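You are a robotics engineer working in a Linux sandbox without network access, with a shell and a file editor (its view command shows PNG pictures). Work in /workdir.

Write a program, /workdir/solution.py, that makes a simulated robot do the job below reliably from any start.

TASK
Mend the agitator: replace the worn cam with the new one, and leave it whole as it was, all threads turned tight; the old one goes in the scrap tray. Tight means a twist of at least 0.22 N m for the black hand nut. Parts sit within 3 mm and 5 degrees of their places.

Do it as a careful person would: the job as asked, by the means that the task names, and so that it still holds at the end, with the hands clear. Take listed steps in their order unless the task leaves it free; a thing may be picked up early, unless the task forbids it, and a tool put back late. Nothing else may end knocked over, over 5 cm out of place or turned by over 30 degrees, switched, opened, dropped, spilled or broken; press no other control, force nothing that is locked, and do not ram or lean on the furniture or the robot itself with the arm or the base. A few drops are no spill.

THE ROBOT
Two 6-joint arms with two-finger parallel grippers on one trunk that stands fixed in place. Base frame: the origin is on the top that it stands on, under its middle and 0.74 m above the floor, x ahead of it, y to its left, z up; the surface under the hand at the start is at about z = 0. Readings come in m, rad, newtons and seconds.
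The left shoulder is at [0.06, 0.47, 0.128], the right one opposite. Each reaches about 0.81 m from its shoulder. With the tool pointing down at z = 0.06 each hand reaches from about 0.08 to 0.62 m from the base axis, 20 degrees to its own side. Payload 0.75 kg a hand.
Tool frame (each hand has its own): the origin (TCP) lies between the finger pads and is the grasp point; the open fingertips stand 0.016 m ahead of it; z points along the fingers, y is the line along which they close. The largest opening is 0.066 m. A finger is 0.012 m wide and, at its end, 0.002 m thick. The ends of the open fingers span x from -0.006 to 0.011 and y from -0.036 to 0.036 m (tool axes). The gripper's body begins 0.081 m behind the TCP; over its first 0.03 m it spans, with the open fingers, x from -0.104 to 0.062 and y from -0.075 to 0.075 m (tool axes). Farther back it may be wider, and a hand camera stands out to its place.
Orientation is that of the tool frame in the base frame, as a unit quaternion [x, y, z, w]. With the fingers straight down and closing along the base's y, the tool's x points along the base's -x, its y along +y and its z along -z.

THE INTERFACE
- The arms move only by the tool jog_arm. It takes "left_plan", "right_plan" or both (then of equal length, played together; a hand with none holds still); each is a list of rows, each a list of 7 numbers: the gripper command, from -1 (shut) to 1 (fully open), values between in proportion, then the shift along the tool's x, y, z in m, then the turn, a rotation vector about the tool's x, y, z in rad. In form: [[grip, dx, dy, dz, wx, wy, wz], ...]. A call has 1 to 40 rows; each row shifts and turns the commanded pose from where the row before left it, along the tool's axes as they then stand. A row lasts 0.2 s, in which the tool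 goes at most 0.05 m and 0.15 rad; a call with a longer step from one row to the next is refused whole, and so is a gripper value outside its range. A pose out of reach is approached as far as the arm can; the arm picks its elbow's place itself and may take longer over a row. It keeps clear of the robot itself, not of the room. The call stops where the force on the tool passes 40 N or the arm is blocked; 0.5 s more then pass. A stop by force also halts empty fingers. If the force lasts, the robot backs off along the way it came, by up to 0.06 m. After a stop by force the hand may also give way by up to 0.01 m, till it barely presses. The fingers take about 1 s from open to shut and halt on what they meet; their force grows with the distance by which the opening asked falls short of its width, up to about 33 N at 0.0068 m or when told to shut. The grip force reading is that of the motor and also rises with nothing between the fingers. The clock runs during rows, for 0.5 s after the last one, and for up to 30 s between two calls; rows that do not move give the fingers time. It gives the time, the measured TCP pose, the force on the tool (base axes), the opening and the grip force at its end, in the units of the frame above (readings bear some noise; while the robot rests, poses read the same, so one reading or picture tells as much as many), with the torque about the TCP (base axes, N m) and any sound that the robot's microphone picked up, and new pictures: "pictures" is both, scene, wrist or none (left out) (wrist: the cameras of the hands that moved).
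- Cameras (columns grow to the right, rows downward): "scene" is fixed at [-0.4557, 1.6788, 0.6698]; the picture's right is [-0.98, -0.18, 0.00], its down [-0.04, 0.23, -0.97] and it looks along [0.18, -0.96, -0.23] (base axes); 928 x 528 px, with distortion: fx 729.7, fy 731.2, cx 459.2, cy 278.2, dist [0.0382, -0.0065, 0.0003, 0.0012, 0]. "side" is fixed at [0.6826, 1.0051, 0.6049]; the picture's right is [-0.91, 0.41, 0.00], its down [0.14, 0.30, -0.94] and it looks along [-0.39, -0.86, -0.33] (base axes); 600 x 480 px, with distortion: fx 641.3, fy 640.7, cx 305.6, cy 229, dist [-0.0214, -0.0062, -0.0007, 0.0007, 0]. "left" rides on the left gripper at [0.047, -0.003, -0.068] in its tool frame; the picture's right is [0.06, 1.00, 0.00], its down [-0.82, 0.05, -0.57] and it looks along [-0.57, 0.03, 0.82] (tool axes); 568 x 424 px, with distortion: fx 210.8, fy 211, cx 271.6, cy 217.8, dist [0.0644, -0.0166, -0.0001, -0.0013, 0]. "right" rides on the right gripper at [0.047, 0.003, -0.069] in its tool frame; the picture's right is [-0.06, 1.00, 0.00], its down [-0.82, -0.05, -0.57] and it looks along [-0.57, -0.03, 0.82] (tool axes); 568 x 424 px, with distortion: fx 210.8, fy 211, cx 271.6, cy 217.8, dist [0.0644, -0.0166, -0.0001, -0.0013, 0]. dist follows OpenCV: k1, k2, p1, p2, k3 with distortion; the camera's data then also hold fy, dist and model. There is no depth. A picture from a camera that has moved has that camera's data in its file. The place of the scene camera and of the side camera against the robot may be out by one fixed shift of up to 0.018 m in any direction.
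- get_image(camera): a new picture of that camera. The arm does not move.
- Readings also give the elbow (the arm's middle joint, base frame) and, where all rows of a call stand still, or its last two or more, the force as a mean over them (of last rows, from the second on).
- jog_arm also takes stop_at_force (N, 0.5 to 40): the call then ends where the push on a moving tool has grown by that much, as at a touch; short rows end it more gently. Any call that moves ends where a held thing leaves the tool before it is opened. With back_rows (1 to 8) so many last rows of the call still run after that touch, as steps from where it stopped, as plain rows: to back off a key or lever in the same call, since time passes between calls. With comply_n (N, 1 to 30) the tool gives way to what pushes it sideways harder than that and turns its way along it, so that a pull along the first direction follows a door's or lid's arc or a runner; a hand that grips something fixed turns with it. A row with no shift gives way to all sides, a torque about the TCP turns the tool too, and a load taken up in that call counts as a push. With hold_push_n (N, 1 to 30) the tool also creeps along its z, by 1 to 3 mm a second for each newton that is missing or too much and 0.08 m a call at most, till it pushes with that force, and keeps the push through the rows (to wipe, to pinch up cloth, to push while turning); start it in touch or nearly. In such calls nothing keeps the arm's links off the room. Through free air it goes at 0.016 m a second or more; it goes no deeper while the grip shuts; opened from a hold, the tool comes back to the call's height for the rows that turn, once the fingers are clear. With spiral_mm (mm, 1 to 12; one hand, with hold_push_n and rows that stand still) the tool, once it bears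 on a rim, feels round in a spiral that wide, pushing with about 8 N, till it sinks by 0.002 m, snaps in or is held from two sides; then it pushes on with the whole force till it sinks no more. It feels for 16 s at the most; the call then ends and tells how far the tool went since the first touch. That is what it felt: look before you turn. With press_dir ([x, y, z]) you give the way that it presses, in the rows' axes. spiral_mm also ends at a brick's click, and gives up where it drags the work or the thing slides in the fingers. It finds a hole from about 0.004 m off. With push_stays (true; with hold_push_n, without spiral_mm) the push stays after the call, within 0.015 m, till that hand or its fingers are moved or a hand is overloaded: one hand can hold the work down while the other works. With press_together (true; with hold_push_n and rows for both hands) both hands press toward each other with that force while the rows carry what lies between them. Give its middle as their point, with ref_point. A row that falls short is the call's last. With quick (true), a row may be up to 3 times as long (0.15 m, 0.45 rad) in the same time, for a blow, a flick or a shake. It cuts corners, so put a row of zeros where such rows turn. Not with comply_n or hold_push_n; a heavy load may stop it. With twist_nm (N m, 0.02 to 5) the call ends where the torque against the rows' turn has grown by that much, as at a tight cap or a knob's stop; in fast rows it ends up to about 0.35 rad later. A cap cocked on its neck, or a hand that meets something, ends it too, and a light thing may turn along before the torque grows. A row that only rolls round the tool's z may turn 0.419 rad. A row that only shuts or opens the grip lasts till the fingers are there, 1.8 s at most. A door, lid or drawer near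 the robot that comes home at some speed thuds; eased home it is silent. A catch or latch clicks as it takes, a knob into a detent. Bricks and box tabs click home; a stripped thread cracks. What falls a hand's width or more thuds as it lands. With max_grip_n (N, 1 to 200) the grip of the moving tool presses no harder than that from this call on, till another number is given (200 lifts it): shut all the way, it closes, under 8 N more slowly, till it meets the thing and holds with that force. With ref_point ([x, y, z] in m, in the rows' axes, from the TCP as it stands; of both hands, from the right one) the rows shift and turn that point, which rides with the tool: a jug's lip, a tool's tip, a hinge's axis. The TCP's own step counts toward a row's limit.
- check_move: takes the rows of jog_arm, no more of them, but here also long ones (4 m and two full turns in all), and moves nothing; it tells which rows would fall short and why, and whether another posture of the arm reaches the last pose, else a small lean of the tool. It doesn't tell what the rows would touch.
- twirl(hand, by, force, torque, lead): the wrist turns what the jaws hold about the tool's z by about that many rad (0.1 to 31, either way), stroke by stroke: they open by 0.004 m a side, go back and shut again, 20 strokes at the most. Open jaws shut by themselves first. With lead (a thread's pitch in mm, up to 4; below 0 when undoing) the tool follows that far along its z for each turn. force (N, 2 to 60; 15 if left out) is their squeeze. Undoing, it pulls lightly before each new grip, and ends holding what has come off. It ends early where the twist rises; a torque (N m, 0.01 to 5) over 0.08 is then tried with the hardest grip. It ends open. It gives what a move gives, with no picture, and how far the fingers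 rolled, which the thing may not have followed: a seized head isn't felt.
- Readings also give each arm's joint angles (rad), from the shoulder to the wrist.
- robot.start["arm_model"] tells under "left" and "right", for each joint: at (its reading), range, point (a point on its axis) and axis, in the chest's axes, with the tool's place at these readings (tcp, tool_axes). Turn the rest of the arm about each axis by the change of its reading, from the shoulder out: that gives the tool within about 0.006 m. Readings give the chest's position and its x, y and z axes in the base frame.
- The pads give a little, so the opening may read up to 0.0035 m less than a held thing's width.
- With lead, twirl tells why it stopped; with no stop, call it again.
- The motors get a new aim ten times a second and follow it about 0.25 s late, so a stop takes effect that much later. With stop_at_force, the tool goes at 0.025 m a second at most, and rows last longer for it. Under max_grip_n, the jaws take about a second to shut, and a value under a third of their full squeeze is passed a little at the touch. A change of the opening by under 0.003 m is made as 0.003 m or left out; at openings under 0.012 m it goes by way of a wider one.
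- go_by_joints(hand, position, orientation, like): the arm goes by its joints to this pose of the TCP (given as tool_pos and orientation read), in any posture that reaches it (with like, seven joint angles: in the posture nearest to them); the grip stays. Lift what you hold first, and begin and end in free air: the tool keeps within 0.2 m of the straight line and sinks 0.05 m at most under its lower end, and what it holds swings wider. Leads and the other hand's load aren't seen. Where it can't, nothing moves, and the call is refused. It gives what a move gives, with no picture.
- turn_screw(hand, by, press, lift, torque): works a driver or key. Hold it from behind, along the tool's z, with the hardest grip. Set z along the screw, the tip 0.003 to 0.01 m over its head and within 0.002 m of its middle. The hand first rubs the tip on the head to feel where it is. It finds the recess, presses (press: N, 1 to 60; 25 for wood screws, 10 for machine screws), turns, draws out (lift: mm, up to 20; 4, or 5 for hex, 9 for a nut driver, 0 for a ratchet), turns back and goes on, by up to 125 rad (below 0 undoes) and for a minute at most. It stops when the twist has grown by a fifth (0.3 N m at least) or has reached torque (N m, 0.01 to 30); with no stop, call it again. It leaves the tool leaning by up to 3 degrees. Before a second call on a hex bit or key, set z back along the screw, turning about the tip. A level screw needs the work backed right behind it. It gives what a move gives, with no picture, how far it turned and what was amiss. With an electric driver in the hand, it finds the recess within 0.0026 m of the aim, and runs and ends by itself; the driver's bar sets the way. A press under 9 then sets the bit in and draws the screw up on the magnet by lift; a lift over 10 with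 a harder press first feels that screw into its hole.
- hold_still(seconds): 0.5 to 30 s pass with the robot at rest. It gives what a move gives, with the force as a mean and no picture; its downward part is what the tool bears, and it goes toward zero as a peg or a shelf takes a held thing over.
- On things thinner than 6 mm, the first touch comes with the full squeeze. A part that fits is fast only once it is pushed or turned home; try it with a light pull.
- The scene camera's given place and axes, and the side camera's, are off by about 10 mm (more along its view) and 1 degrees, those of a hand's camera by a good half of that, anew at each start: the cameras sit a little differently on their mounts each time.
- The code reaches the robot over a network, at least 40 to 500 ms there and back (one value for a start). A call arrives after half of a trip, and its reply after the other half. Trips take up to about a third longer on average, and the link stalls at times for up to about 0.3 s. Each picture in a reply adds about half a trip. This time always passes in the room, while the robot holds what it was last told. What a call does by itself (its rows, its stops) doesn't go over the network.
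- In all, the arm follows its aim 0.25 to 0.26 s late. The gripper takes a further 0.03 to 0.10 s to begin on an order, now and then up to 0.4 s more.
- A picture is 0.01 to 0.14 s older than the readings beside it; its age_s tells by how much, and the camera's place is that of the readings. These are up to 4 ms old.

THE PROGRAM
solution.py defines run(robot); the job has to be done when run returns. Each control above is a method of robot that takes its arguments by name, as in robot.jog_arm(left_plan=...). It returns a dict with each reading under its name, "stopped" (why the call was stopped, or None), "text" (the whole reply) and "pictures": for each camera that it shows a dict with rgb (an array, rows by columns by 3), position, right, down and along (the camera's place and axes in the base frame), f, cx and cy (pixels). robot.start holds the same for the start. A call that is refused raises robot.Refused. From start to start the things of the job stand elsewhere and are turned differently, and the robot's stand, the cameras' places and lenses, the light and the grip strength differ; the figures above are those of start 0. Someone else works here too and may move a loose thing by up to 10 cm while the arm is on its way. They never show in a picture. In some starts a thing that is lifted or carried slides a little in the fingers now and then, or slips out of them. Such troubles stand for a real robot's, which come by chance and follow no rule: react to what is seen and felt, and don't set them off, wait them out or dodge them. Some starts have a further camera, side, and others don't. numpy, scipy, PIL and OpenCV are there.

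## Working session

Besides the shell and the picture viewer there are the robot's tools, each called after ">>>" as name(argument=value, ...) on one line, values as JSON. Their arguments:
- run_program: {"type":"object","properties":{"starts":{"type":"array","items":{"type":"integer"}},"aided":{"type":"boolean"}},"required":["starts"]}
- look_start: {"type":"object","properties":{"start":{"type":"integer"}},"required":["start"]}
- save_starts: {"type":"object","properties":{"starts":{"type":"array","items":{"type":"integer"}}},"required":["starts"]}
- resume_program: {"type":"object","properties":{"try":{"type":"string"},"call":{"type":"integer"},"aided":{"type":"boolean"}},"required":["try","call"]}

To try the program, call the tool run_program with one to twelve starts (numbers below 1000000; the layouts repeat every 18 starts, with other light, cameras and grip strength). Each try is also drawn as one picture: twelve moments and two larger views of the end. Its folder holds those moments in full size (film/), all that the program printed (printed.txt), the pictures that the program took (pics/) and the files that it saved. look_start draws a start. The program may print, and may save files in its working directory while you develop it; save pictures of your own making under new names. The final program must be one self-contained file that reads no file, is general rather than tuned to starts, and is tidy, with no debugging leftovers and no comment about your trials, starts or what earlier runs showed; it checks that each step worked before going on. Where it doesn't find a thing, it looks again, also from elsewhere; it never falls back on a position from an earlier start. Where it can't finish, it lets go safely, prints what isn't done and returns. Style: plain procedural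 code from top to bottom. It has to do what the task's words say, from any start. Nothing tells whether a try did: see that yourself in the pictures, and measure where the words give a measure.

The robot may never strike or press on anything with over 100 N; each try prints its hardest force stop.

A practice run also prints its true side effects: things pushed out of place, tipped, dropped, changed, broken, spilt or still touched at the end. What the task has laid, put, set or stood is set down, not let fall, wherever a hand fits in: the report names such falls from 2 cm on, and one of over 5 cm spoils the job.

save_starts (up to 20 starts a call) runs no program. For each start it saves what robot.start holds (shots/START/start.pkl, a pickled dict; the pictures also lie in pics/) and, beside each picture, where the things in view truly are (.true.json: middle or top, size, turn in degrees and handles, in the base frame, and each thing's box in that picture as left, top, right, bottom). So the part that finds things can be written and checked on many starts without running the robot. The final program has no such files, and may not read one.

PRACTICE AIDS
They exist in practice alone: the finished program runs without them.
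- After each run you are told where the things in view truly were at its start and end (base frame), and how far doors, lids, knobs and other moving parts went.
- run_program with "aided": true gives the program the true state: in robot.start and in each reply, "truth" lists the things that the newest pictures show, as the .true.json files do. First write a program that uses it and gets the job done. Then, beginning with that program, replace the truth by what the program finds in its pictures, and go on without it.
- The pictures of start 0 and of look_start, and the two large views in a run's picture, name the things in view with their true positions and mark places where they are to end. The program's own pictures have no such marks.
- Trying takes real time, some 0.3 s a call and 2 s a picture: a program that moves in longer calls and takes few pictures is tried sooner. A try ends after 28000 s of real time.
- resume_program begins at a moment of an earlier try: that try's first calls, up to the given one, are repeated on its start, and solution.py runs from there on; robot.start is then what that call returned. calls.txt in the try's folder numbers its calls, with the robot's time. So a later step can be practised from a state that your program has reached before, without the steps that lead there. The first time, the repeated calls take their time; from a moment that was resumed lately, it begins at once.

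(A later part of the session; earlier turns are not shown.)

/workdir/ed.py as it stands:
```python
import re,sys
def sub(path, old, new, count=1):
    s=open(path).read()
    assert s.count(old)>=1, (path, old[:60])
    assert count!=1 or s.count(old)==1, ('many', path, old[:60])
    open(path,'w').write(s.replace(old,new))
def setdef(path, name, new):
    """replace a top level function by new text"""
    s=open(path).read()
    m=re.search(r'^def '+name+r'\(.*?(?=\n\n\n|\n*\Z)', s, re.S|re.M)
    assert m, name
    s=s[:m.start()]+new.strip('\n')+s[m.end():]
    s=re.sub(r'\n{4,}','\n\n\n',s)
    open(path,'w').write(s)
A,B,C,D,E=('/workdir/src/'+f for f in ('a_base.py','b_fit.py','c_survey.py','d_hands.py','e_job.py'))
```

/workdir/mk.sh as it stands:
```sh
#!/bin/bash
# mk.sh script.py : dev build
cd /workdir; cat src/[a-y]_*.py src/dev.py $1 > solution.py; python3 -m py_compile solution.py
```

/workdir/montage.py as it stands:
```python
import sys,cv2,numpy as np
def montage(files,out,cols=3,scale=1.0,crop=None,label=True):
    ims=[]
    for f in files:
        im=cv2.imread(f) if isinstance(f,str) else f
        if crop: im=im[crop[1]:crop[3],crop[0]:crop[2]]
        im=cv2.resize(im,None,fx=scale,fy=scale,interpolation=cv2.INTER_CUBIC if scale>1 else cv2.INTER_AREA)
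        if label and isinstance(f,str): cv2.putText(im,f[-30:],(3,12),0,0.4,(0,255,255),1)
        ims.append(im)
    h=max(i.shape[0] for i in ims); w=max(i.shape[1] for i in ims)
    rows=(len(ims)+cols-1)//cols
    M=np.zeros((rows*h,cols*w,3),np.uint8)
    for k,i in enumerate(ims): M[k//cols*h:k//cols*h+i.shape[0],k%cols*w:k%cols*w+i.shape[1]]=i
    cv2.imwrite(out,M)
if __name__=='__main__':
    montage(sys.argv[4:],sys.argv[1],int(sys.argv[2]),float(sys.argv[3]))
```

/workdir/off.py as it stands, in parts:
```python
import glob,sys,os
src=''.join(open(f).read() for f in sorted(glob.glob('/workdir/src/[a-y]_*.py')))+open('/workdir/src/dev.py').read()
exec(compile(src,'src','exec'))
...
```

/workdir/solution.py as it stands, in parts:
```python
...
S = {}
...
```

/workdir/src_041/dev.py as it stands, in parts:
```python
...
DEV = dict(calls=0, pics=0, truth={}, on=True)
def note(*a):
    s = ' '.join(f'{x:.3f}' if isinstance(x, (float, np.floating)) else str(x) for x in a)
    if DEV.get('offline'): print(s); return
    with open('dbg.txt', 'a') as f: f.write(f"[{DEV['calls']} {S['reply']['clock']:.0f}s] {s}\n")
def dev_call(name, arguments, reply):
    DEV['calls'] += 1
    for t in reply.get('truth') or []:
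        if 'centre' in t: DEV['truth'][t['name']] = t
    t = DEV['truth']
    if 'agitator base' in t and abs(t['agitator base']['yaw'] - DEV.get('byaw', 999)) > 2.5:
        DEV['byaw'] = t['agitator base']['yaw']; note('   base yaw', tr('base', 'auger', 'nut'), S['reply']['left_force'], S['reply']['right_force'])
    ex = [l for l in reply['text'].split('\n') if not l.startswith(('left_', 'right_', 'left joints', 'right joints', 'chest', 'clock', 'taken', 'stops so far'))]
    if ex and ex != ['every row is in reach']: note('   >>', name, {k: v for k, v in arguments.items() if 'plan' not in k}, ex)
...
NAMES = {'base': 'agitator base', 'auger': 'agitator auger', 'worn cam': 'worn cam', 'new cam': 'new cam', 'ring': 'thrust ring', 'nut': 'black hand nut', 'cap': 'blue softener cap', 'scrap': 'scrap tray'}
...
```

View /workdir/m.png

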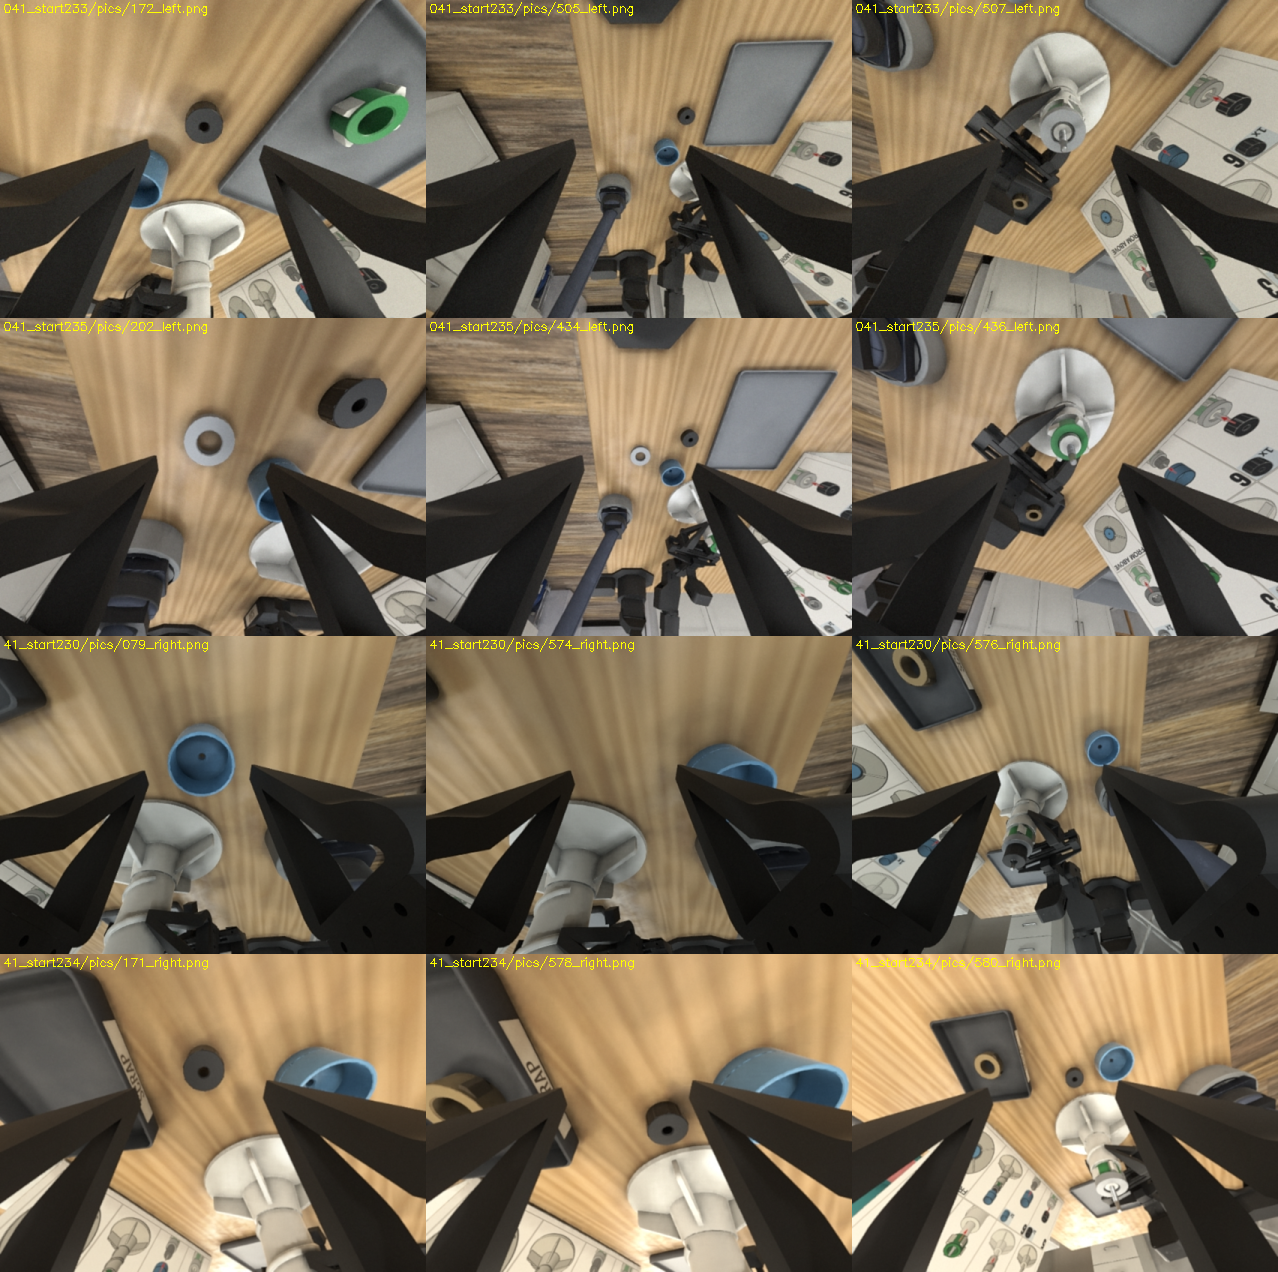

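```bash
cd /workdir && python3 montage.py m.png 4 0.56 runs/041_start233/pics/{511,518,520,522}_left.png runs/041_start235/pics/{440,447,449,451}_left.png runs/041_start230/pics/{570,574,576,578}_right.png runs/041_start234/pics/{572,578,580,582}_right.png
```

```text
(no output)
```

View /workdir/m.png

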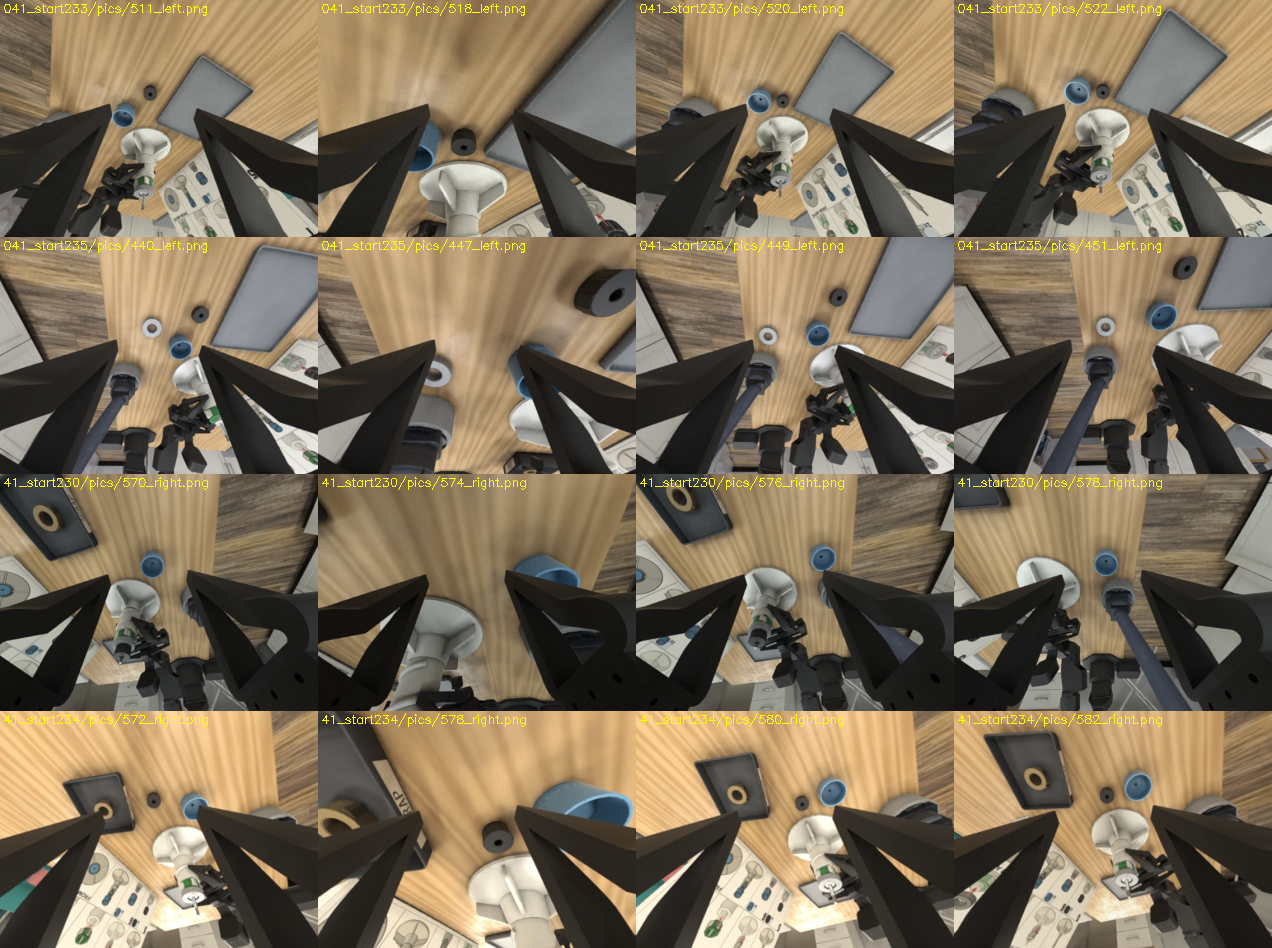

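```bash
cd /workdir; for d in runs/033_start*; do echo -n "${d: -3}: "; grep " align " $d/dbg.txt | grep -v "=====" | awk '{printf "%s(%s) ", $4, $5}'; echo; done; for d in runs/029_start*; do echo "== ${d: -3}"; grep -E "new cam:\[[0-9-]+, [0-9-]+, 136\]" $d/dbg.txt | cut -c1-200 | tail -4; done 2>/dev/null | head -50
```

```text
200: -8.000(None) 3.000(None) 3.000(None) 0.000(None) 1.000(left) 
201: 39.000(None) 2.500(None) 1.500(None) -25.500(left) 2.500(None) 2.500(left) 
202: 37.000(None) 1.500(None) -1.500(left) 
203: -41.000(None) 0.500(None) 0.500(left) 
204: 12.500(None) 1.500(None) -0.500(right) 
205: -41.500(None) 1.000(None) 0.000(right) 
206: 25.000(None) 0.500(None) -1.000(left) 
207: 16.000(None) 1.500(None) 0.000(left) 
208: 7.000(None) 2.000(None) 1.000(left) 
209: 43.000(None) 0.500(None) 1.500(left) 
210: 17.000(None) -0.500(None) -3.500(left) 
211: 23.500(None) 2.000(None) 1.000(right) 
== 109
[299 402s] align 14.500 new cam:[244, 16, 136] y-119 t0 | base:[244, 16, 96] y-105 t0 | auger:[245, 16, 90] y-104 t0
[320 424s] shut left [246.16  13.39 148.86] z [-0.28 -1.02] yaw -74.997 F [1.5, -5.7, -0.2] Tz 0.040 w 40.300 22.400 new cam:[244, 16, 136] y-119 t0 | base:[244, 16, 96] y-105 t0
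[332 434s] seated new cam [ 0.31 -0.58  0.43] [-0.27  0.25] 0.710 new cam:[244, 15, 136] y-106 t0 | base:[244, 16, 96] y-105 t0
[335 435s] align 1.500 new cam:[244, 15, 136] y-106 t0 | base:[244, 16, 96] y-105 t0 | auger:[245, 16, 90] y-104 t0
== 112
[311 391s] align 38.000 new cam:[186, -94, 136] y-129 t0 | base:[186, -94, 96] y-90 t0 | auger:[187, -95, 90] y-90 t0
[332 412s] shut right [190.82 -99.37 150.04] z [-0.16 -0.74] yaw 97.356 F [1.6, 1.8, 4.7] Tz 0.070 w 40.600 21.500 new cam:[187, -94, 136] y-128 t0 | base:[187, -94, 96] y-90 t0
[346 424s] seated new cam [ 0.73  0.89 -1.16] [-0.22 -0.62] 0.674 new cam:[187, -94, 136] y-90 t0 | base:[187, -94, 96] y-90 t0
[349 425s] align 0.500 new cam:[187, -94, 136] y-90 t0 | base:[187, -94, 96] y-90 t0 | auger:[187, -94, 90] y-90 t0
== 113
== 114
[290 471s] align 12.500 new cam:[253, 9, 136] y-119 t0 | base:[252, 9, 96] y-108 t0 | auger:[253, 9, 90] y-108 t0
[311 499s] shut left [248.6    6.4  152.08] z [-0.61 -0.93] yaw -76.202 F [0.7, -1.8, 1.9] Tz 0.050 w 40.300 22.000 new cam:[252, 9, 136] y-119 t0 | base:[252, 9, 96] y-108 t0
[323 513s] seated new cam [-0.13  0.8  -0.87] [-0.35  0.42] 0.662 new cam:[252, 10, 136] y-106 t0 | base:[252, 9, 96] y-108 t0
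[326 515s] align -1.500 new cam:[252, 10, 136] y-106 t0 | base:[252, 9, 96] y-108 t0 | auger:[253, 9, 90] y-108 t0
== 115
[301 513s] align -40.500 new cam:[173, 12, 136] y-128 t0 | base:[174, 12, 96] y-79 t0 | auger:[174, 12, 90] y-78 t0
[322 543s] shut left [174.19  11.85 149.88] z [-0.31 -0.56] yaw -84.222 F [1.1, -4.0, -0.2] Tz 0.010 w 40.300 22.000 new cam:[173, 13, 136] y-129 t0 | base:[173, 12, 96] y-79 t0
[335 559s] seated new cam [-0.65  0.14 -0.4 ] [-0.52  0.28] 0.656 new cam:[173, 13, 136] y-170 t0 | base:[173, 12, 96] y-79 t0
[338 561s] align 0.000 new cam:[173, 13, 136] y-170 t0 | base:[173, 12, 96] y-79 t0 | auger:[173, 13, 90] y-78 t0
== 116
[297 386s] align 25.000 new cam:[195, -48, 136] y-126 t0 | base:[195, -49, 96] y-101 t0 | auger:[195, -49, 90] y-101 t0
[319 406s] shut right [188.56 -47.31 150.22] z [-0.03  0.78] yaw 99.577 F [-0.1, -2.0, 1.7] Tz -0.030 w 40.500 22.900 new cam:[195, -49, 136] y-126 t0 | base:[195, -49, 96] y-101 t0
[333 418s] seated new cam [ 0.31  0.76 -1.51] [-0.41 -0.55] 0.689 new cam:[195, -48, 136] y-101 t0 | base:[195, -49, 96] y-101 t0
[336 419s] align -0.500 new cam:[195, -48, 136] y-101 t0 | base:[195, -49, 96] y-101 t0 | auger:[196, -49, 90] y-101 t0
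== 117
[298 435s] align 17.000 new cam:[203, -7, 136] y-125 t0 | base:[202, -6, 96] y-107 t0 | auger:[203, -6, 90] y-107 t0
[319 460s] shut right [210.5   -7.61 150.08] z [0.05 0.85] yaw 101.072 F [0.5, 5.3, 0.1] Tz -0.020 w 40.500 23.100 new cam:[204, -7, 136] y-125 t0 | base:[203, -6, 96] y-107 t0
[332 474s] seated new cam [ 1.   -0.04 -0.13] [-0.18 -0.39] 0.708 new cam:[204, -6, 136] y-109 t0 | base:[203, -6, 96] y-107 t0
[335 475s] align 0.500 new cam:[204, -6, 136] y-109 t0 | base:[203, -6, 96] y-107 t0 | auger:[204, -6, 90] y-107 t0
== 120
[296 492s] align 20.000 new cam:[190, -33, 136] y-128 t0 | base:[190, -33, 96] y-108 t0 | auger:[190, -33, 90] y-107 t0
[319 525s] shut right [188.06 -36.06 148.37] z [0.43 0.44] yaw 96.814 F [1.3, 1.6, 5.6] Tz 0.020 w 40.500 22.400 new cam:[190, -33, 136] y-129 t0 | base:[190, -33, 96] y-108 t0
[333 542s] seated new cam [ 0.36 -0.72  0.02] [-0.39 -0.88] 0.674 new cam:[190, -33, 136] y-109 t0 | base:[190, -33, 96] y-108 t0
[336 544s] align 1.000 new cam:[190, -33, 136] y-109 t0 | base:[190, -33, 96] y-108 t0 | auger:[190, -33, 90] y-107 t0
== 121
[292 445s] align 29.500 new cam:[260, 29, 136] y-115 t0 | base:[260, 28, 96] y-88 t0 | auger:[260, 29, 90] y-88 t0
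[313 472s] shut left [270.3   25.36 149.87] z [ 0.31 -1.63] yaw -72.179 F [0.4, -4.5, -0.7] Tz 0.050 w 40.300 22.300 new cam:[260, 29, 136] y-116 t0 | base:[260, 28, 96] y-88 t0
[326 486s] seated new cam [ 0.14 -0.97 -0.52] [-0.34  0.43] 0.707 new cam:[260, 28, 136] y-88 t0 | base:[260, 29, 96] y-88 t0
[329 488s] align 1.000 new cam:[260, 28, 136] y-88 t0 | base:[260, 29, 96] y-88 t0 | auger:[260, 29, 90] y-88 t0
== 123
[374 536s] align 5.000 new cam:[234, -31, 136] y-144 t0 | base:[234, -31, 96] y-139 t0 | auger:[235, -31, 90] y-139 t0
[396 564s] shut right [245.33 -32.83 149.44] z [0.17 1.04] yaw 81.003 F [0.5, 3.1, 1.0] Tz -0.030 w 40.300 25.100 new cam:[234, -31, 136] y-143 t0 | base:[234, -31, 96] y-139 t0
[409 577s] seated new cam [-0.61 -0.48 -0.5 ] [-0.48 -0.79] 0.636 new cam:[234, -32, 136] y-138 t0 | base:[234, -31, 96] y-139 t0
[412 578s] align -2.000 new cam:[234, -32, 136] y-138 t0 | base:[234, -31, 96] y-139 t0 | auger:[234, -32, 90] y-139 t0
== 124
[333 478s] align 2.500 new cam:[209, 7, 136] y-111 t0 | base:[208, 7, 96] y-108 t0 | auger:[208, 6, 90] y-108 t0
[354 504s] shut left [203.19   4.54 151.61] z [-0.19 -1.31] yaw -64.775 F [1.9, -5.1, 1.6] Tz 0.000 w 40.700 23.400 new cam:[209, 7, 136] y-111 t0 | base:[208, 7, 96] y-108 t0
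[366 516s] seated new cam [-0.23  1.37 -0.28] [-0.28  0.42] 0.667 new cam:[208, 8, 136] y-108 t0 | base:[208, 7, 96] y-108 t0
```

```bash
cd /workdir && grep -n "def seated_dog_angle" -B2 -A26 src/b_fit.py; grep -n "def vane_angle" -A20 src/b_fit.py; grep -n "def look_at_stack" -A24 src/c_survey.py; sed -n 1,62p src/a_base.py
```

```text
344-
345-
346:def seated_dog_angle(pic, fit, z=0.01):
347-    """The direction of one of the new cam's dogs on the agitator, from where they hide its green side."""
348-    eye = pic['eye'] - fit['position']
349-    X, _, out = circle(PARTS['new cam'][0], z, 360)
350-    X = X[out @ unit(at_height(eye, 0.0)) > 0.6]
351-    red, green, _ = sample(pic['rgb'], project(pic, X + fit['position'])).T
352-    sight = (X + np.linspace(0.0005, DOG_TOP - z, 4)[:, None, None] * (eye - X) / (eye[2] - z)) @ [1, 1j, 0]
353-    angles = np.radians(np.arange(0, 90, 0.5))
354-    behind = [(np.abs(sight) < np.interp(wrap(np.angle(sight) - angle, np.pi / 2), *DOG_SHAPE)).any(0)
355-              for angle in angles]
356-    return angles[np.argmax(np.corrcoef((red + 10) / (green + 10), behind)[0, 1:])]
357-
358-
359-def axis_at(fit, z):
360-    """The point of a fitted axis that lies z above its foot."""
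361-    return fit['position'] + z * fit['axes'][:, 2]
362-
363-
364-def middle_of(fit):
365-    return axis_at(fit, fit['solid'][2] / 2)
366-
367-
368-def upright(position):
369-    return dict(position=position, axes=np.eye(3))
370-
371-
372-def whole_agitator(eye):
332:def vane_angle(pic, stack):
333-    """The direction of one of the foot's four vanes, whose upper edges show as bright ridges."""
334-    score, foot = 0, stack['position']
335-    for r, z in np.linspace((0.044, 0.043), (0.08, 0.029), 10):
336-        X, across, _ = circle(r, z, 360)
337-        left, ridge, right = (np.log(sample(pic['rgb'], project(pic, foot + X + s * across)).mean(1) + 10)
338-                              for s in (-0.004, 0.0, 0.004))
339-        free = ~hidden(pic['eye'] - foot, X, [(0.031, 0.05, 0.15, 0)]) & in_view(pic, foot + X)
340-        score = score + free * np.clip(ridge - (left + right) / 4 - np.maximum(left, right) / 2, -0.1, 0.2)
341-    score = sum(np.roll(score.reshape(4, 90).sum(0), k) for k in range(-2, 3))
342-    note('   vane', score.max())  # dev
343-    return np.radians(np.argmax(score) + 0.5)
344-
345-
346-def seated_dog_angle(pic, fit, z=0.01):
347-    """The direction of one of the new cam's dogs on the agitator, from where they hide its green side."""
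348-    eye = pic['eye'] - fit['position']
349-    X, _, out = circle(PARTS['new cam'][0], z, 360)
350-    X = X[out @ unit(at_height(eye, 0.0)) > 0.6]
351-    red, green, _ = sample(pic['rgb'], project(pic, X + fit['position'])).T
352-    sight = (X + np.linspace(0.0005, DOG_TOP - z, 4)[:, None, None] * (eye - X) / (eye[2] - z)) @ [1, 1j, 0]
71:def look_at_stack(hand):
72-    """Find the agitator's axis afresh, from wider off if it is not where it was."""
73-    near = S['stack'][hand]['position']
74-    for distance, z, span in ((0.02, 0.25, 0.03), (0.12, 0.27, 0.13), (0.02, 0.28, 0.13), (0.2, 0.28, 0.2)):
75-        move(hand, view_pose(hand, near, distance, z))
76-        fit = find_stack(photo(hand), S['on'], near, span)
77-        if fit:
78-            S['stack'][hand] = fit
79-            return fit
80-    raise Trouble('the agitator was not seen with the parts that it should carry')
81-
82-
83-def table_map(pic, centre, z, cover=None):
84-    """Points of a level plane, and where it shows bare table or something dark and colourless."""
85-    points, colours, seen = plan_view(pic, at_height(centre, z), 0.24, MAP_STEP, cover=cover)
86-    logs = np.log(cv2.blur(colours, (3, 3)) + 8)
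87-    if seen.mean() < 0.1:
88-        raise Trouble('the table is out of view')
89-    warm = seen & (logs[..., 0] - logs[..., 2] > 0.2)
90-    change = logs - np.median(logs[warm if warm.mean() > 0.03 else seen], 0)
91-    light = change.mean(2)
92-    tint = np.linalg.norm(change - light[..., None], axis=2)
93-    return points, seen & (tint < 0.17) & (np.abs(light) < 0.55), seen & (tint > 0.12) & (light < -0.3)
94-
95-
"""Mend the agitator: strip it down to the worn cam, fit the new cam and build it up again.

Everything is measured with the hand cameras. Their mounts are found from the outline of the
fingers, and the joints' errors from a few views of the agitator. Lengths are in metres.
"""
import cv2
import numpy as np
from scipy.ndimage import binary_fill_holes, map_coordinates
from scipy.optimize import least_squares
from scipy.spatial.transform import Rotation

HANDS = ('left', 'right')
OTHER = {'left': 'right', 'right': 'left'}
SIDE = {'left': 1.0, 'right': -1.0}
UP = np.array([0.0, 0.0, 1.0])
DOWN = np.diag([-1.0, 1.0, -1.0])
OPENING = 0.066

# Three straight edges of a finger's outline, as pairs of points in tool axes, for a shut hand.
FINGER_EDGES = np.array([[[8.80, 2.41, 15.5], [17.00, 20.46, -25.6]],
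                         [[6.99, -0.16, 17.0], [-5.44, 0.30, 16.8]],
                         [[-2.21, 0.29, 14.0], [-25.31, 6.71, -48.9]]]) / 1000

# Round things as (radius, foot, top, bore), at their heights in the whole agitator.
DISC = (0.09, 0.0, 0.0033, 0.0)
AUGER = (0.026, 0.055, 0.125, 0.0)
POST = (0.0117, 0.125, 0.155, 0.0)
POST_TOP = (0.0096, 0.155, 0.157, 0.0)
THREAD = (0.004, 0.157, 0.176, 0.0)
PIN = (0.0031, 0.176, 0.191, 0.0)
PARTS = {
    'worn cam': (0.021, 0.125, 0.147, 0.0121),
    'new cam': (0.021, 0.125, 0.147, 0.0121),
    'ring': (0.024, 0.147, 0.159, 0.0121),
    'nut': (0.017, 0.159, 0.180, 0.0041),
    'cap': (0.028, 0.181, 0.221, 0.0255),
}
# A dog of the new cam: how far it reaches out, by the angle from its middle.
DOG_SHAPE = (np.radians([-18.5, -4.2, 6.9, 14.8, 18.2]), [0.021, 0.0233, 0.0267, 0.0261, 0.021])
DOG_RADIUS = 0.026
DOG_TOP = 0.019
CAP_HOLE = (0.0033, 0.012)
STUD_TOP = 0.192
PITCH = 0.00125
TIGHT = 0.45
TRAY_FLOOR = 0.005
CREAM = np.array([192.0, 186.0, 170.0])
MAP_STEP = 0.003
TRIES = 8

S = {}


class Trouble(Exception):
    """A step did not work."""


# ---------------------------------------------------------------- small geometry

def rot(vector):
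    return Rotation.from_rotvec(vector).as_matrix()
```

```bash
cd /workdir && python3 - <<'EOF'
exec(open('/workdir/ed.py').read())
sub('/workdir/src/dev.py',"    ex = [l for","""    if 'new cam' in t and abs(t['new cam']['centre'][2] - .136) < .002 and abs(t['new cam']['yaw'] - DEV.get('cyaw', 999)) > 1.5:
        DEV['cyaw'] = t['new cam']['yaw']; note('   cam yaw', [round(t[NAMES[n]]['yaw']) for n in ('new cam', 'auger', 'base')], S['done'], '/'.join(f.name for f in traceback.extract_stack()[-7:-3]))
    ex = [l for""")
EOF
./mk.sh none.py
```

```text
(no output)
```

>>> run_program(starts=[232,233,234,235,168,169,170,171,172,173,174,175], aided=true)

```text
start 232: the program ran to its end; ended at 810 s after 600 calls; force stops 0; side effects: none; picture: runs/042_start232/film.png
truly, at the start (base frame, m): agitator base middle [0.207, 0.004, 0.096], turned -108.0 degrees; agitator auger middle [0.207, 0.004, 0.09], turned -108.0 degrees; new cam middle [0.195, 0.285, 0.016], turned -90.0 degrees; thrust ring middle [0.207, 0.004, 0.153], turned -108.0 degrees; black hand nut middle [0.207, 0.004, 0.169], turned -108.0 degrees; blue softener cap middle [0.207, 0.004, 0.201], turned -108.0 degrees; worn cam middle [0.207, 0.004, 0.136], turned -108.0 degrees; scrap tray top [0.191, -0.283, 0.005], turned -77.0 degrees; agitator leaflet middle [0.442, -0.02, 0.133], turned -90.0 degrees; spares tray middle [0.215, 0.24, 0.007], turned -90.0 degrees; scrap tray middle [0.191, -0.283, 0.015], turned -77.0 degrees
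truly, at the end (base frame, m): agitator base middle [0.209, 0.01, 0.096], turned -110.0 degrees; agitator auger middle [0.209, 0.01, 0.09], turned -110.0 degrees; new cam middle [0.209, 0.01, 0.136], turned -109.0 degrees; thrust ring middle [0.209, 0.01, 0.153], turned -108.0 degrees; black hand nut middle [0.209, 0.01, 0.169], turned -168.0 degrees; blue softener cap middle [0.209, 0.01, 0.201], turned -108.0 degrees; worn cam middle [0.195, -0.28, 0.016], turned -111.0 degrees; scrap tray top [0.191, -0.283, 0.005], turned -77.0 degrees; scrap tray middle [0.191, -0.283, 0.015], turned -77.0 degrees; spares tray middle [0.215, 0.24, 0.007], turned -90.0 degrees
The nut is tight, at a twist of 0.55 N m.
The agitator is mended, and the worn cam lies in the scrap tray.

start 233: the program ran to its end; ended at 862 s after 587 calls; force stops 0; side effects: none; picture: runs/042_start233/film.png
truly, at the start (base frame, m): agitator base middle [0.251, 0.017, 0.096], turned -82.0 degrees; agitator auger middle [0.251, 0.017, 0.09], turned -82.0 degrees; new cam middle [0.295, 0.285, 0.016], turned -90.0 degrees; thrust ring middle [0.251, 0.017, 0.153], turned -82.0 degrees; black hand nut middle [0.251, 0.017, 0.169], turned -82.0 degrees; blue softener cap middle [0.251, 0.017, 0.201], turned -82.0 degrees; worn cam middle [0.251, 0.017, 0.136], turned -82.0 degrees; scrap tray top [0.277, -0.258, 0.005], turned -99.0 degrees; scrap tray middle [0.277, -0.258, 0.015], turned -99.0 degrees; spares tray middle [0.315, 0.24, 0.007], turned -90.0 degrees; agitator leaflet middle [0.542, -0.018, 0.133], turned -89.0 degrees
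truly, at the end (base frame, m): agitator base middle [0.254, 0.021, 0.096], turned -82.0 degrees; agitator auger middle [0.253, 0.022, 0.09], turned -83.0 degrees; new cam middle [0.254, 0.022, 0.136], turned -84.0 degrees; thrust ring middle [0.253, 0.021, 0.153], turned -83.0 degrees; black hand nut middle [0.254, 0.021, 0.169], turned -126.0 degrees; blue softener cap middle [0.254, 0.021, 0.201], turned -82.0 degrees; worn cam middle [0.276, -0.256, 0.016], turned -104.0 degrees; scrap tray top [0.277, -0.258, 0.005], turned -99.0 degrees; scrap tray middle [0.277, -0.258, 0.015], turned -99.0 degrees; spares tray middle [0.315, 0.24, 0.007], turned -90.0 degrees
The nut is tight, at a twist of 0.53 N m.
The agitator is mended, and the worn cam lies in the scrap tray.

start 234: the program ran to its end; ended at 925 s after 716 calls; force stops 0; side effects: none; picture: runs/042_start234/film.png
truly, at the start (base frame, m): agitator base middle [0.218, -0.028, 0.096], turned -53.0 degrees; agitator auger middle [0.218, -0.028, 0.09], turned -53.0 degrees; new cam middle [0.295, 0.285, 0.016], turned -90.0 degrees; thrust ring middle [0.218, -0.028, 0.153], turned -53.0 degrees; black hand nut middle [0.218, -0.028, 0.169], turned -53.0 degrees; blue softener cap middle [0.218, -0.028, 0.201], turned -53.0 degrees; worn cam middle [0.218, -0.028, 0.136], turned -53.0 degrees; scrap tray top [0.308, -0.278, 0.005], turned -115.0 degrees; spares tray middle [0.315, 0.24, 0.007], turned -90.0 degrees; scrap tray middle [0.308, -0.278, 0.015], turned -115.0 degrees; agitator leaflet middle [0.53, -0.021, 0.133], turned -95.0 degrees
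truly, at the end (base frame, m): agitator base middle [0.222, -0.04, 0.096], turned -53.0 degrees; agitator auger middle [0.222, -0.04, 0.09], turned -53.0 degrees; new cam middle [0.222, -0.04, 0.136], turned -143.0 degrees; thrust ring middle [0.222, -0.04, 0.153], turned 9.0 degrees; black hand nut middle [0.222, -0.04, 0.169], turned -106.0 degrees; blue softener cap middle [0.222, -0.04, 0.201], turned -53.0 degrees; worn cam middle [0.312, -0.275, 0.016], turned -86.0 degrees; scrap tray top [0.308, -0.278, 0.005], turned -115.0 degrees; scrap tray middle [0.308, -0.278, 0.015], turned -115.0 degrees; spares tray middle [0.315, 0.24, 0.007], turned -90.0 degrees
Trying again because there is no room for the hand at the ring.
The nut is tight, at a twist of 0.53 N m.
The agitator is mended, and the worn cam lies in the scrap tray.

start 235: the program ran to its end; ended at 922 s after 595 calls; force stops 0; side effects: none; picture: runs/042_start235/film.png
truly, at the start (base frame, m): agitator base middle [0.243, 0.013, 0.096], turned -105.0 degrees; agitator auger middle [0.243, 0.013, 0.09], turned -105.0 degrees; new cam middle [0.295, 0.285, 0.016], turned -90.0 degrees; thrust ring middle [0.243, 0.013, 0.153], turned -105.0 degrees; black hand nut middle [0.243, 0.013, 0.169], turned -105.0 degrees; blue softener cap middle [0.243, 0.013, 0.201], turned -105.0 degrees; worn cam middle [0.243, 0.013, 0.136], turned -105.0 degrees; scrap tray top [0.286, -0.235, 0.005], turned -90.0 degrees; scrap tray middle [0.286, -0.235, 0.015], turned -90.0 degrees; spares tray middle [0.315, 0.24, 0.007], turned -90.0 degrees; agitator leaflet middle [0.541, -0.028, 0.133], turned -91.0 degrees
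truly, at the end (base frame, m): agitator base middle [0.248, 0.019, 0.096], turned -105.0 degrees; agitator auger middle [0.248, 0.02, 0.09], turned -104.0 degrees; new cam middle [0.248, 0.019, 0.136], turned -106.0 degrees; thrust ring middle [0.248, 0.019, 0.153], turned -89.0 degrees; black hand nut middle [0.248, 0.019, 0.169], turned -127.0 degrees; blue softener cap middle [0.248, 0.019, 0.201], turned -104.0 degrees; worn cam middle [0.284, -0.236, 0.016], turned -125.0 degrees; scrap tray top [0.286, -0.235, 0.005], turned -90.0 degrees; scrap tray middle [0.286, -0.235, 0.015], turned -90.0 degrees; spares tray middle [0.315, 0.24, 0.007], turned -90.0 degrees
The nut is tight, at a twist of 0.50 N m.
The agitator is mended, and the worn cam lies in the scrap tray.

start 168: the program ran to its end; ended at 913 s after 578 calls; force stops 0; side effects: none; picture: runs/042_start168/film.png
truly, at the start (base frame, m): agitator base middle [0.252, 0.007, 0.096], turned -109.0 degrees; agitator auger middle [0.252, 0.007, 0.09], turned -109.0 degrees; new cam middle [0.245, 0.285, 0.016], turned -90.0 degrees; thrust ring middle [0.252, 0.007, 0.153], turned -109.0 degrees; black hand nut middle [0.252, 0.007, 0.169], turned -109.0 degrees; blue softener cap middle [0.252, 0.007, 0.201], turned -109.0 degrees; worn cam middle [0.252, 0.007, 0.136], turned -109.0 degrees; scrap tray top [0.241, -0.277, 0.005], turned -75.0 degrees; agitator leaflet middle [0.494, -0.036, 0.133], turned -90.0 degrees; spares tray middle [0.265, 0.24, 0.007], turned -90.0 degrees; scrap tray middle [0.241, -0.277, 0.015], turned -75.0 degrees
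truly, at the end (base frame, m): agitator base middle [0.253, 0.013, 0.096], turned -109.0 degrees; agitator auger middle [0.253, 0.013, 0.09], turned -106.0 degrees; new cam middle [0.253, 0.013, 0.136], turned -107.0 degrees; thrust ring middle [0.253, 0.012, 0.153], turned -105.0 degrees; black hand nut middle [0.253, 0.013, 0.169], turned -131.0 degrees; blue softener cap middle [0.253, 0.013, 0.201], turned -106.0 degrees; worn cam middle [0.242, -0.28, 0.016], turned -124.0 degrees; scrap tray top [0.241, -0.277, 0.005], turned -75.0 degrees; scrap tray middle [0.241, -0.277, 0.015], turned -75.0 degrees; spares tray middle [0.265, 0.24, 0.007], turned -90.0 degrees
The nut is tight, at a twist of 0.52 N m.
The agitator is mended, and the worn cam lies in the scrap tray.

start 169: the program ran to its end; ended at 826 s after 663 calls; force stops 0; side effects: none; picture: runs/042_start169/film.png
truly, at the start (base frame, m): agitator base middle [0.173, 0.008, 0.096], turned -80.0 degrees; agitator auger middle [0.173, 0.008, 0.09], turned -80.0 degrees; new cam middle [0.195, 0.285, 0.016], turned -90.0 degrees; thrust ring middle [0.173, 0.008, 0.153], turned -80.0 degrees; black hand nut middle [0.173, 0.008, 0.169], turned -80.0 degrees; blue softener cap middle [0.173, 0.008, 0.201], turned -80.0 degrees; worn cam middle [0.173, 0.008, 0.136], turned -80.0 degrees; scrap tray top [0.199, -0.243, 0.005], turned -108.0 degrees; agitator leaflet middle [0.439, -0.041, 0.133], turned -88.0 degrees; spares tray middle [0.215, 0.24, 0.007], turned -90.0 degrees; scrap tray middle [0.199, -0.243, 0.015], turned -108.0 degrees
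truly, at the end (base frame, m): agitator base middle [0.174, 0.021, 0.096], turned -78.0 degrees; agitator auger middle [0.175, 0.021, 0.09], turned -79.0 degrees; new cam middle [0.174, 0.021, 0.136], turned -170.0 degrees; thrust ring middle [0.174, 0.02, 0.153], turned -74.0 degrees; black hand nut middle [0.174, 0.021, 0.169], turned -169.0 degrees; blue softener cap middle [0.174, 0.021, 0.201], turned -77.0 degrees; worn cam middle [0.199, -0.242, 0.016], turned -97.0 degrees; scrap tray top [0.199, -0.243, 0.005], turned -108.0 degrees; scrap tray middle [0.199, -0.243, 0.015], turned -108.0 degrees; spares tray middle [0.215, 0.24, 0.007], turned -90.0 degrees; agitator leaflet middle [0.439, -0.041, 0.133], turned -88.0 degrees
Trying again because there is no room for the hand at the ring.
The nut is tight, at a twist of 0.61 N m.
The agitator is mended, and the worn cam lies in the scrap tray.

start 170: the program ran to its end; ended at 779 s after 604 calls; force stops 0; side effects: none; picture: runs/042_start170/film.png
truly, at the start (base frame, m): agitator base middle [0.196, -0.047, 0.096], turned -101.0 degrees; agitator auger middle [0.196, -0.047, 0.09], turned -101.0 degrees; new cam middle [0.245, 0.235, 0.016], turned -90.0 degrees; thrust ring middle [0.196, -0.047, 0.153], turned -101.0 degrees; black hand nut middle [0.196, -0.047, 0.169], turned -101.0 degrees; blue softener cap middle [0.196, -0.047, 0.201], turned -101.0 degrees; worn cam middle [0.196, -0.047, 0.136], turned -101.0 degrees; scrap tray top [0.26, -0.335, 0.005], turned -83.0 degrees; scrap tray middle [0.26, -0.335, 0.015], turned -83.0 degrees; spares tray middle [0.265, 0.19, 0.007], turned -90.0 degrees; agitator leaflet middle [0.489, -0.09, 0.133], turned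 -92.0 degrees
truly, at the end (base frame, m): agitator base middle [0.196, -0.053, 0.096], turned -102.0 degrees; agitator auger middle [0.197, -0.054, 0.09], turned -103.0 degrees; new cam middle [0.196, -0.054, 0.136], turned -102.0 degrees; thrust ring middle [0.196, -0.053, 0.153], turned -106.0 degrees; black hand nut middle [0.196, -0.053, 0.169], turned -122.0 degrees; blue softener cap middle [0.196, -0.053, 0.201], turned -103.0 degrees; worn cam middle [0.26, -0.334, 0.016], turned -134.0 degrees; scrap tray top [0.26, -0.335, 0.005], turned -83.0 degrees; scrap tray middle [0.26, -0.335, 0.015], turned -83.0 degrees; spares tray middle [0.265, 0.19, 0.007], turned -90.0 degrees; agitator leaflet middle [0.489, -0.09, 0.133], turned -92.0 degrees
The nut is tight, at a twist of 0.66 N m.
The agitator is mended, and the worn cam lies in the scrap tray.

start 171: the program ran to its end; ended at 893 s after 562 calls; force stops 0; side effects: none; picture: runs/042_start171/film.png
truly, at the start (base frame, m): agitator base middle [0.2, -0.002, 0.096], turned -108.0 degrees; agitator auger middle [0.2, -0.002, 0.09], turned -108.0 degrees; new cam middle [0.295, 0.285, 0.016], turned -90.0 degrees; thrust ring middle [0.2, -0.002, 0.153], turned -108.0 degrees; black hand nut middle [0.2, -0.002, 0.169], turned -108.0 degrees; blue softener cap middle [0.2, -0.002, 0.201], turned -108.0 degrees; worn cam middle [0.2, -0.002, 0.136], turned -108.0 degrees; scrap tray top [0.278, -0.26, 0.005], turned -75.0 degrees; spares tray middle [0.315, 0.24, 0.007], turned -90.0 degrees; scrap tray middle [0.278, -0.26, 0.015], turned -75.0 degrees; agitator leaflet middle [0.537, -0.052, 0.133], turned -88.0 degrees
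truly, at the end (base frame, m): agitator base middle [0.203, -0.01, 0.096], turned -107.0 degrees; agitator auger middle [0.203, -0.01, 0.09], turned -105.0 degrees; new cam middle [0.203, -0.01, 0.136], turned -106.0 degrees; thrust ring middle [0.203, -0.01, 0.153], turned -121.0 degrees; black hand nut middle [0.203, -0.01, 0.169], turned -134.0 degrees; blue softener cap middle [0.203, -0.01, 0.201], turned -109.0 degrees; worn cam middle [0.278, -0.257, 0.016], turned -133.0 degrees; scrap tray top [0.278, -0.26, 0.005], turned -75.0 degrees; scrap tray middle [0.278, -0.26, 0.015], turned -75.0 degrees; spares tray middle [0.315, 0.24, 0.007], turned -90.0 degrees
The nut is tight, at a twist of 0.54 N m.
The agitator is mended, and the worn cam lies in the scrap tray.

start 172: the program ran to its end; ended at 857 s after 578 calls; force stops 0; side effects: none; picture: runs/042_start172/film.png
truly, at the start (base frame, m): agitator base middle [0.182, -0.044, 0.096], turned -118.0 degrees; agitator auger middle [0.182, -0.044, 0.09], turned -118.0 degrees; new cam middle [0.295, 0.285, 0.016], turned -90.0 degrees; thrust ring middle [0.182, -0.044, 0.153], turned -118.0 degrees; black hand nut middle [0.182, -0.044, 0.169], turned -118.0 degrees; blue softener cap middle [0.182, -0.044, 0.201], turned -118.0 degrees; worn cam middle [0.182, -0.044, 0.136], turned -118.0 degrees; scrap tray top [0.307, -0.264, 0.005], turned -102.0 degrees; scrap tray middle [0.307, -0.264, 0.015], turned -102.0 degrees; agitator leaflet middle [0.54, -0.032, 0.133], turned -89.0 degrees; spares tray middle [0.315, 0.24, 0.007], turned -90.0 degrees
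truly, at the end (base frame, m): agitator base middle [0.195, -0.046, 0.096], turned -118.0 degrees; agitator auger middle [0.195, -0.046, 0.09], turned -117.0 degrees; new cam middle [0.195, -0.046, 0.136], turned -119.0 degrees; thrust ring middle [0.195, -0.046, 0.153], turned -85.0 degrees; black hand nut middle [0.195, -0.046, 0.169], turned -155.0 degrees; blue softener cap middle [0.195, -0.046, 0.201], turned -116.0 degrees; worn cam middle [0.311, -0.266, 0.016], turned -154.0 degrees; scrap tray top [0.307, -0.264, 0.005], turned -102.0 degrees; scrap tray middle [0.307, -0.264, 0.015], turned -102.0 degrees; spares tray middle [0.315, 0.24, 0.007], turned -90.0 degrees
The nut is tight, at a twist of 0.49 N m.
The agitator is mended, and the worn cam lies in the scrap tray.

start 173: the program ran to its end; ended at 813 s after 590 calls; force stops 0; side effects: none; picture: runs/042_start173/film.png
truly, at the start (base frame, m): agitator base middle [0.204, -0.049, 0.096], turned -84.0 degrees; agitator auger middle [0.204, -0.049, 0.09], turned -84.0 degrees; new cam middle [0.195, 0.285, 0.016], turned -90.0 degrees; thrust ring middle [0.204, -0.049, 0.153], turned -84.0 degrees; black hand nut middle [0.204, -0.049, 0.169], turned -84.0 degrees; blue softener cap middle [0.204, -0.049, 0.201], turned -84.0 degrees; worn cam middle [0.204, -0.049, 0.136], turned -84.0 degrees; scrap tray top [0.215, -0.27, 0.005], turned -76.0 degrees; agitator leaflet middle [0.415, -0.05, 0.133], turned -90.0 degrees; scrap tray middle [0.215, -0.27, 0.015], turned -76.0 degrees; spares tray middle [0.215, 0.24, 0.007], turned -90.0 degrees
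truly, at the end (base frame, m): agitator base middle [0.206, -0.059, 0.096], turned -83.0 degrees; agitator auger middle [0.206, -0.059, 0.09], turned -83.0 degrees; new cam middle [0.206, -0.059, 0.136], turned -83.0 degrees; thrust ring middle [0.206, -0.059, 0.153], turned -78.0 degrees; black hand nut middle [0.206, -0.059, 0.169], turned -163.0 degrees; blue softener cap middle [0.206, -0.059, 0.201], turned -84.0 degrees; worn cam middle [0.216, -0.268, 0.016], turned -100.0 degrees; scrap tray top [0.215, -0.27, 0.005], turned -76.0 degrees; scrap tray middle [0.215, -0.27, 0.015], turned -76.0 degrees; spares tray middle [0.215, 0.24, 0.007], turned -90.0 degrees; agitator leaflet middle [0.415, -0.05, 0.133], turned -90.0 degrees
The nut is tight, at a twist of 0.53 N m.
The agitator is mended, and the worn cam lies in the scrap tray.

start 174: the program ran to its end; ended at 850 s after 625 calls; force stops 0; side effects: none; picture: runs/042_start174/film.png
truly, at the start (base frame, m): agitator base middle [0.189, -0.028, 0.096], turned -109.0 degrees; agitator auger middle [0.189, -0.028, 0.09], turned -109.0 degrees; new cam middle [0.195, 0.285, 0.016], turned -90.0 degrees; thrust ring middle [0.189, -0.028, 0.153], turned -109.0 degrees; black hand nut middle [0.189, -0.028, 0.169], turned -109.0 degrees; blue softener cap middle [0.189, -0.028, 0.201], turned -109.0 degrees; worn cam middle [0.189, -0.028, 0.136], turned -109.0 degrees; scrap tray top [0.204, -0.257, 0.005], turned -109.0 degrees; agitator leaflet middle [0.421, -0.015, 0.133], turned -92.0 degrees; scrap tray middle [0.204, -0.257, 0.015], turned -109.0 degrees; spares tray middle [0.215, 0.24, 0.007], turned -90.0 degrees
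truly, at the end (base frame, m): agitator base middle [0.191, -0.035, 0.096], turned -109.0 degrees; agitator auger middle [0.191, -0.036, 0.09], turned -109.0 degrees; new cam middle [0.191, -0.036, 0.136], turned -110.0 degrees; thrust ring middle [0.191, -0.036, 0.153], turned -109.0 degrees; black hand nut middle [0.191, -0.035, 0.169], turned -180.0 degrees; blue softener cap middle [0.191, -0.035, 0.201], turned -109.0 degrees; worn cam middle [0.205, -0.258, 0.016], turned -119.0 degrees; scrap tray top [0.204, -0.257, 0.005], turned -109.0 degrees; scrap tray middle [0.204, -0.257, 0.015], turned -109.0 degrees; spares tray middle [0.215, 0.24, 0.007], turned -90.0 degrees; agitator leaflet middle [0.421, -0.015, 0.133], turned -92.0 degrees
Trying again because the fingers met something on their way down.
The nut is tight, at a twist of 0.50 N m.
The agitator is mended, and the worn cam lies in the scrap tray.

start 175: the program ran to its end; ended at 902 s after 590 calls; force stops 0; side effects: none; picture: runs/042_start175/film.png
truly, at the start (base frame, m): agitator base middle [0.26, 0.025, 0.096], turned -89.0 degrees; agitator auger middle [0.26, 0.025, 0.09], turned -89.0 degrees; new cam middle [0.245, 0.335, 0.016], turned -90.0 degrees; thrust ring middle [0.26, 0.025, 0.153], turned -89.0 degrees; black hand nut middle [0.26, 0.025, 0.169], turned -89.0 degrees; blue softener cap middle [0.26, 0.025, 0.201], turned -89.0 degrees; worn cam middle [0.26, 0.025, 0.136], turned -89.0 degrees; scrap tray top [0.245, -0.17, 0.005], turned -110.0 degrees; spares tray middle [0.265, 0.29, 0.007], turned -90.0 degrees; agitator leaflet middle [0.485, 0.007, 0.133], turned -88.0 degrees; scrap tray middle [0.245, -0.17, 0.015], turned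 -110.0 degrees
truly, at the end (base frame, m): agitator base middle [0.267, 0.036, 0.096], turned -88.0 degrees; agitator auger middle [0.267, 0.035, 0.09], turned -85.0 degrees; new cam middle [0.267, 0.035, 0.136], turned -87.0 degrees; thrust ring middle [0.267, 0.035, 0.153], turned -90.0 degrees; black hand nut middle [0.267, 0.036, 0.169], turned -125.0 degrees; blue softener cap middle [0.267, 0.036, 0.201], turned -88.0 degrees; worn cam middle [0.243, -0.164, 0.016], turned -96.0 degrees; scrap tray top [0.245, -0.17, 0.005], turned -110.0 degrees; spares tray middle [0.265, 0.29, 0.007], turned -90.0 degrees; scrap tray middle [0.245, -0.17, 0.015], turned -110.0 degrees
The nut is tight, at a twist of 0.53 N m.
The agitator is mended, and the worn cam lies in the scrap tray.
```

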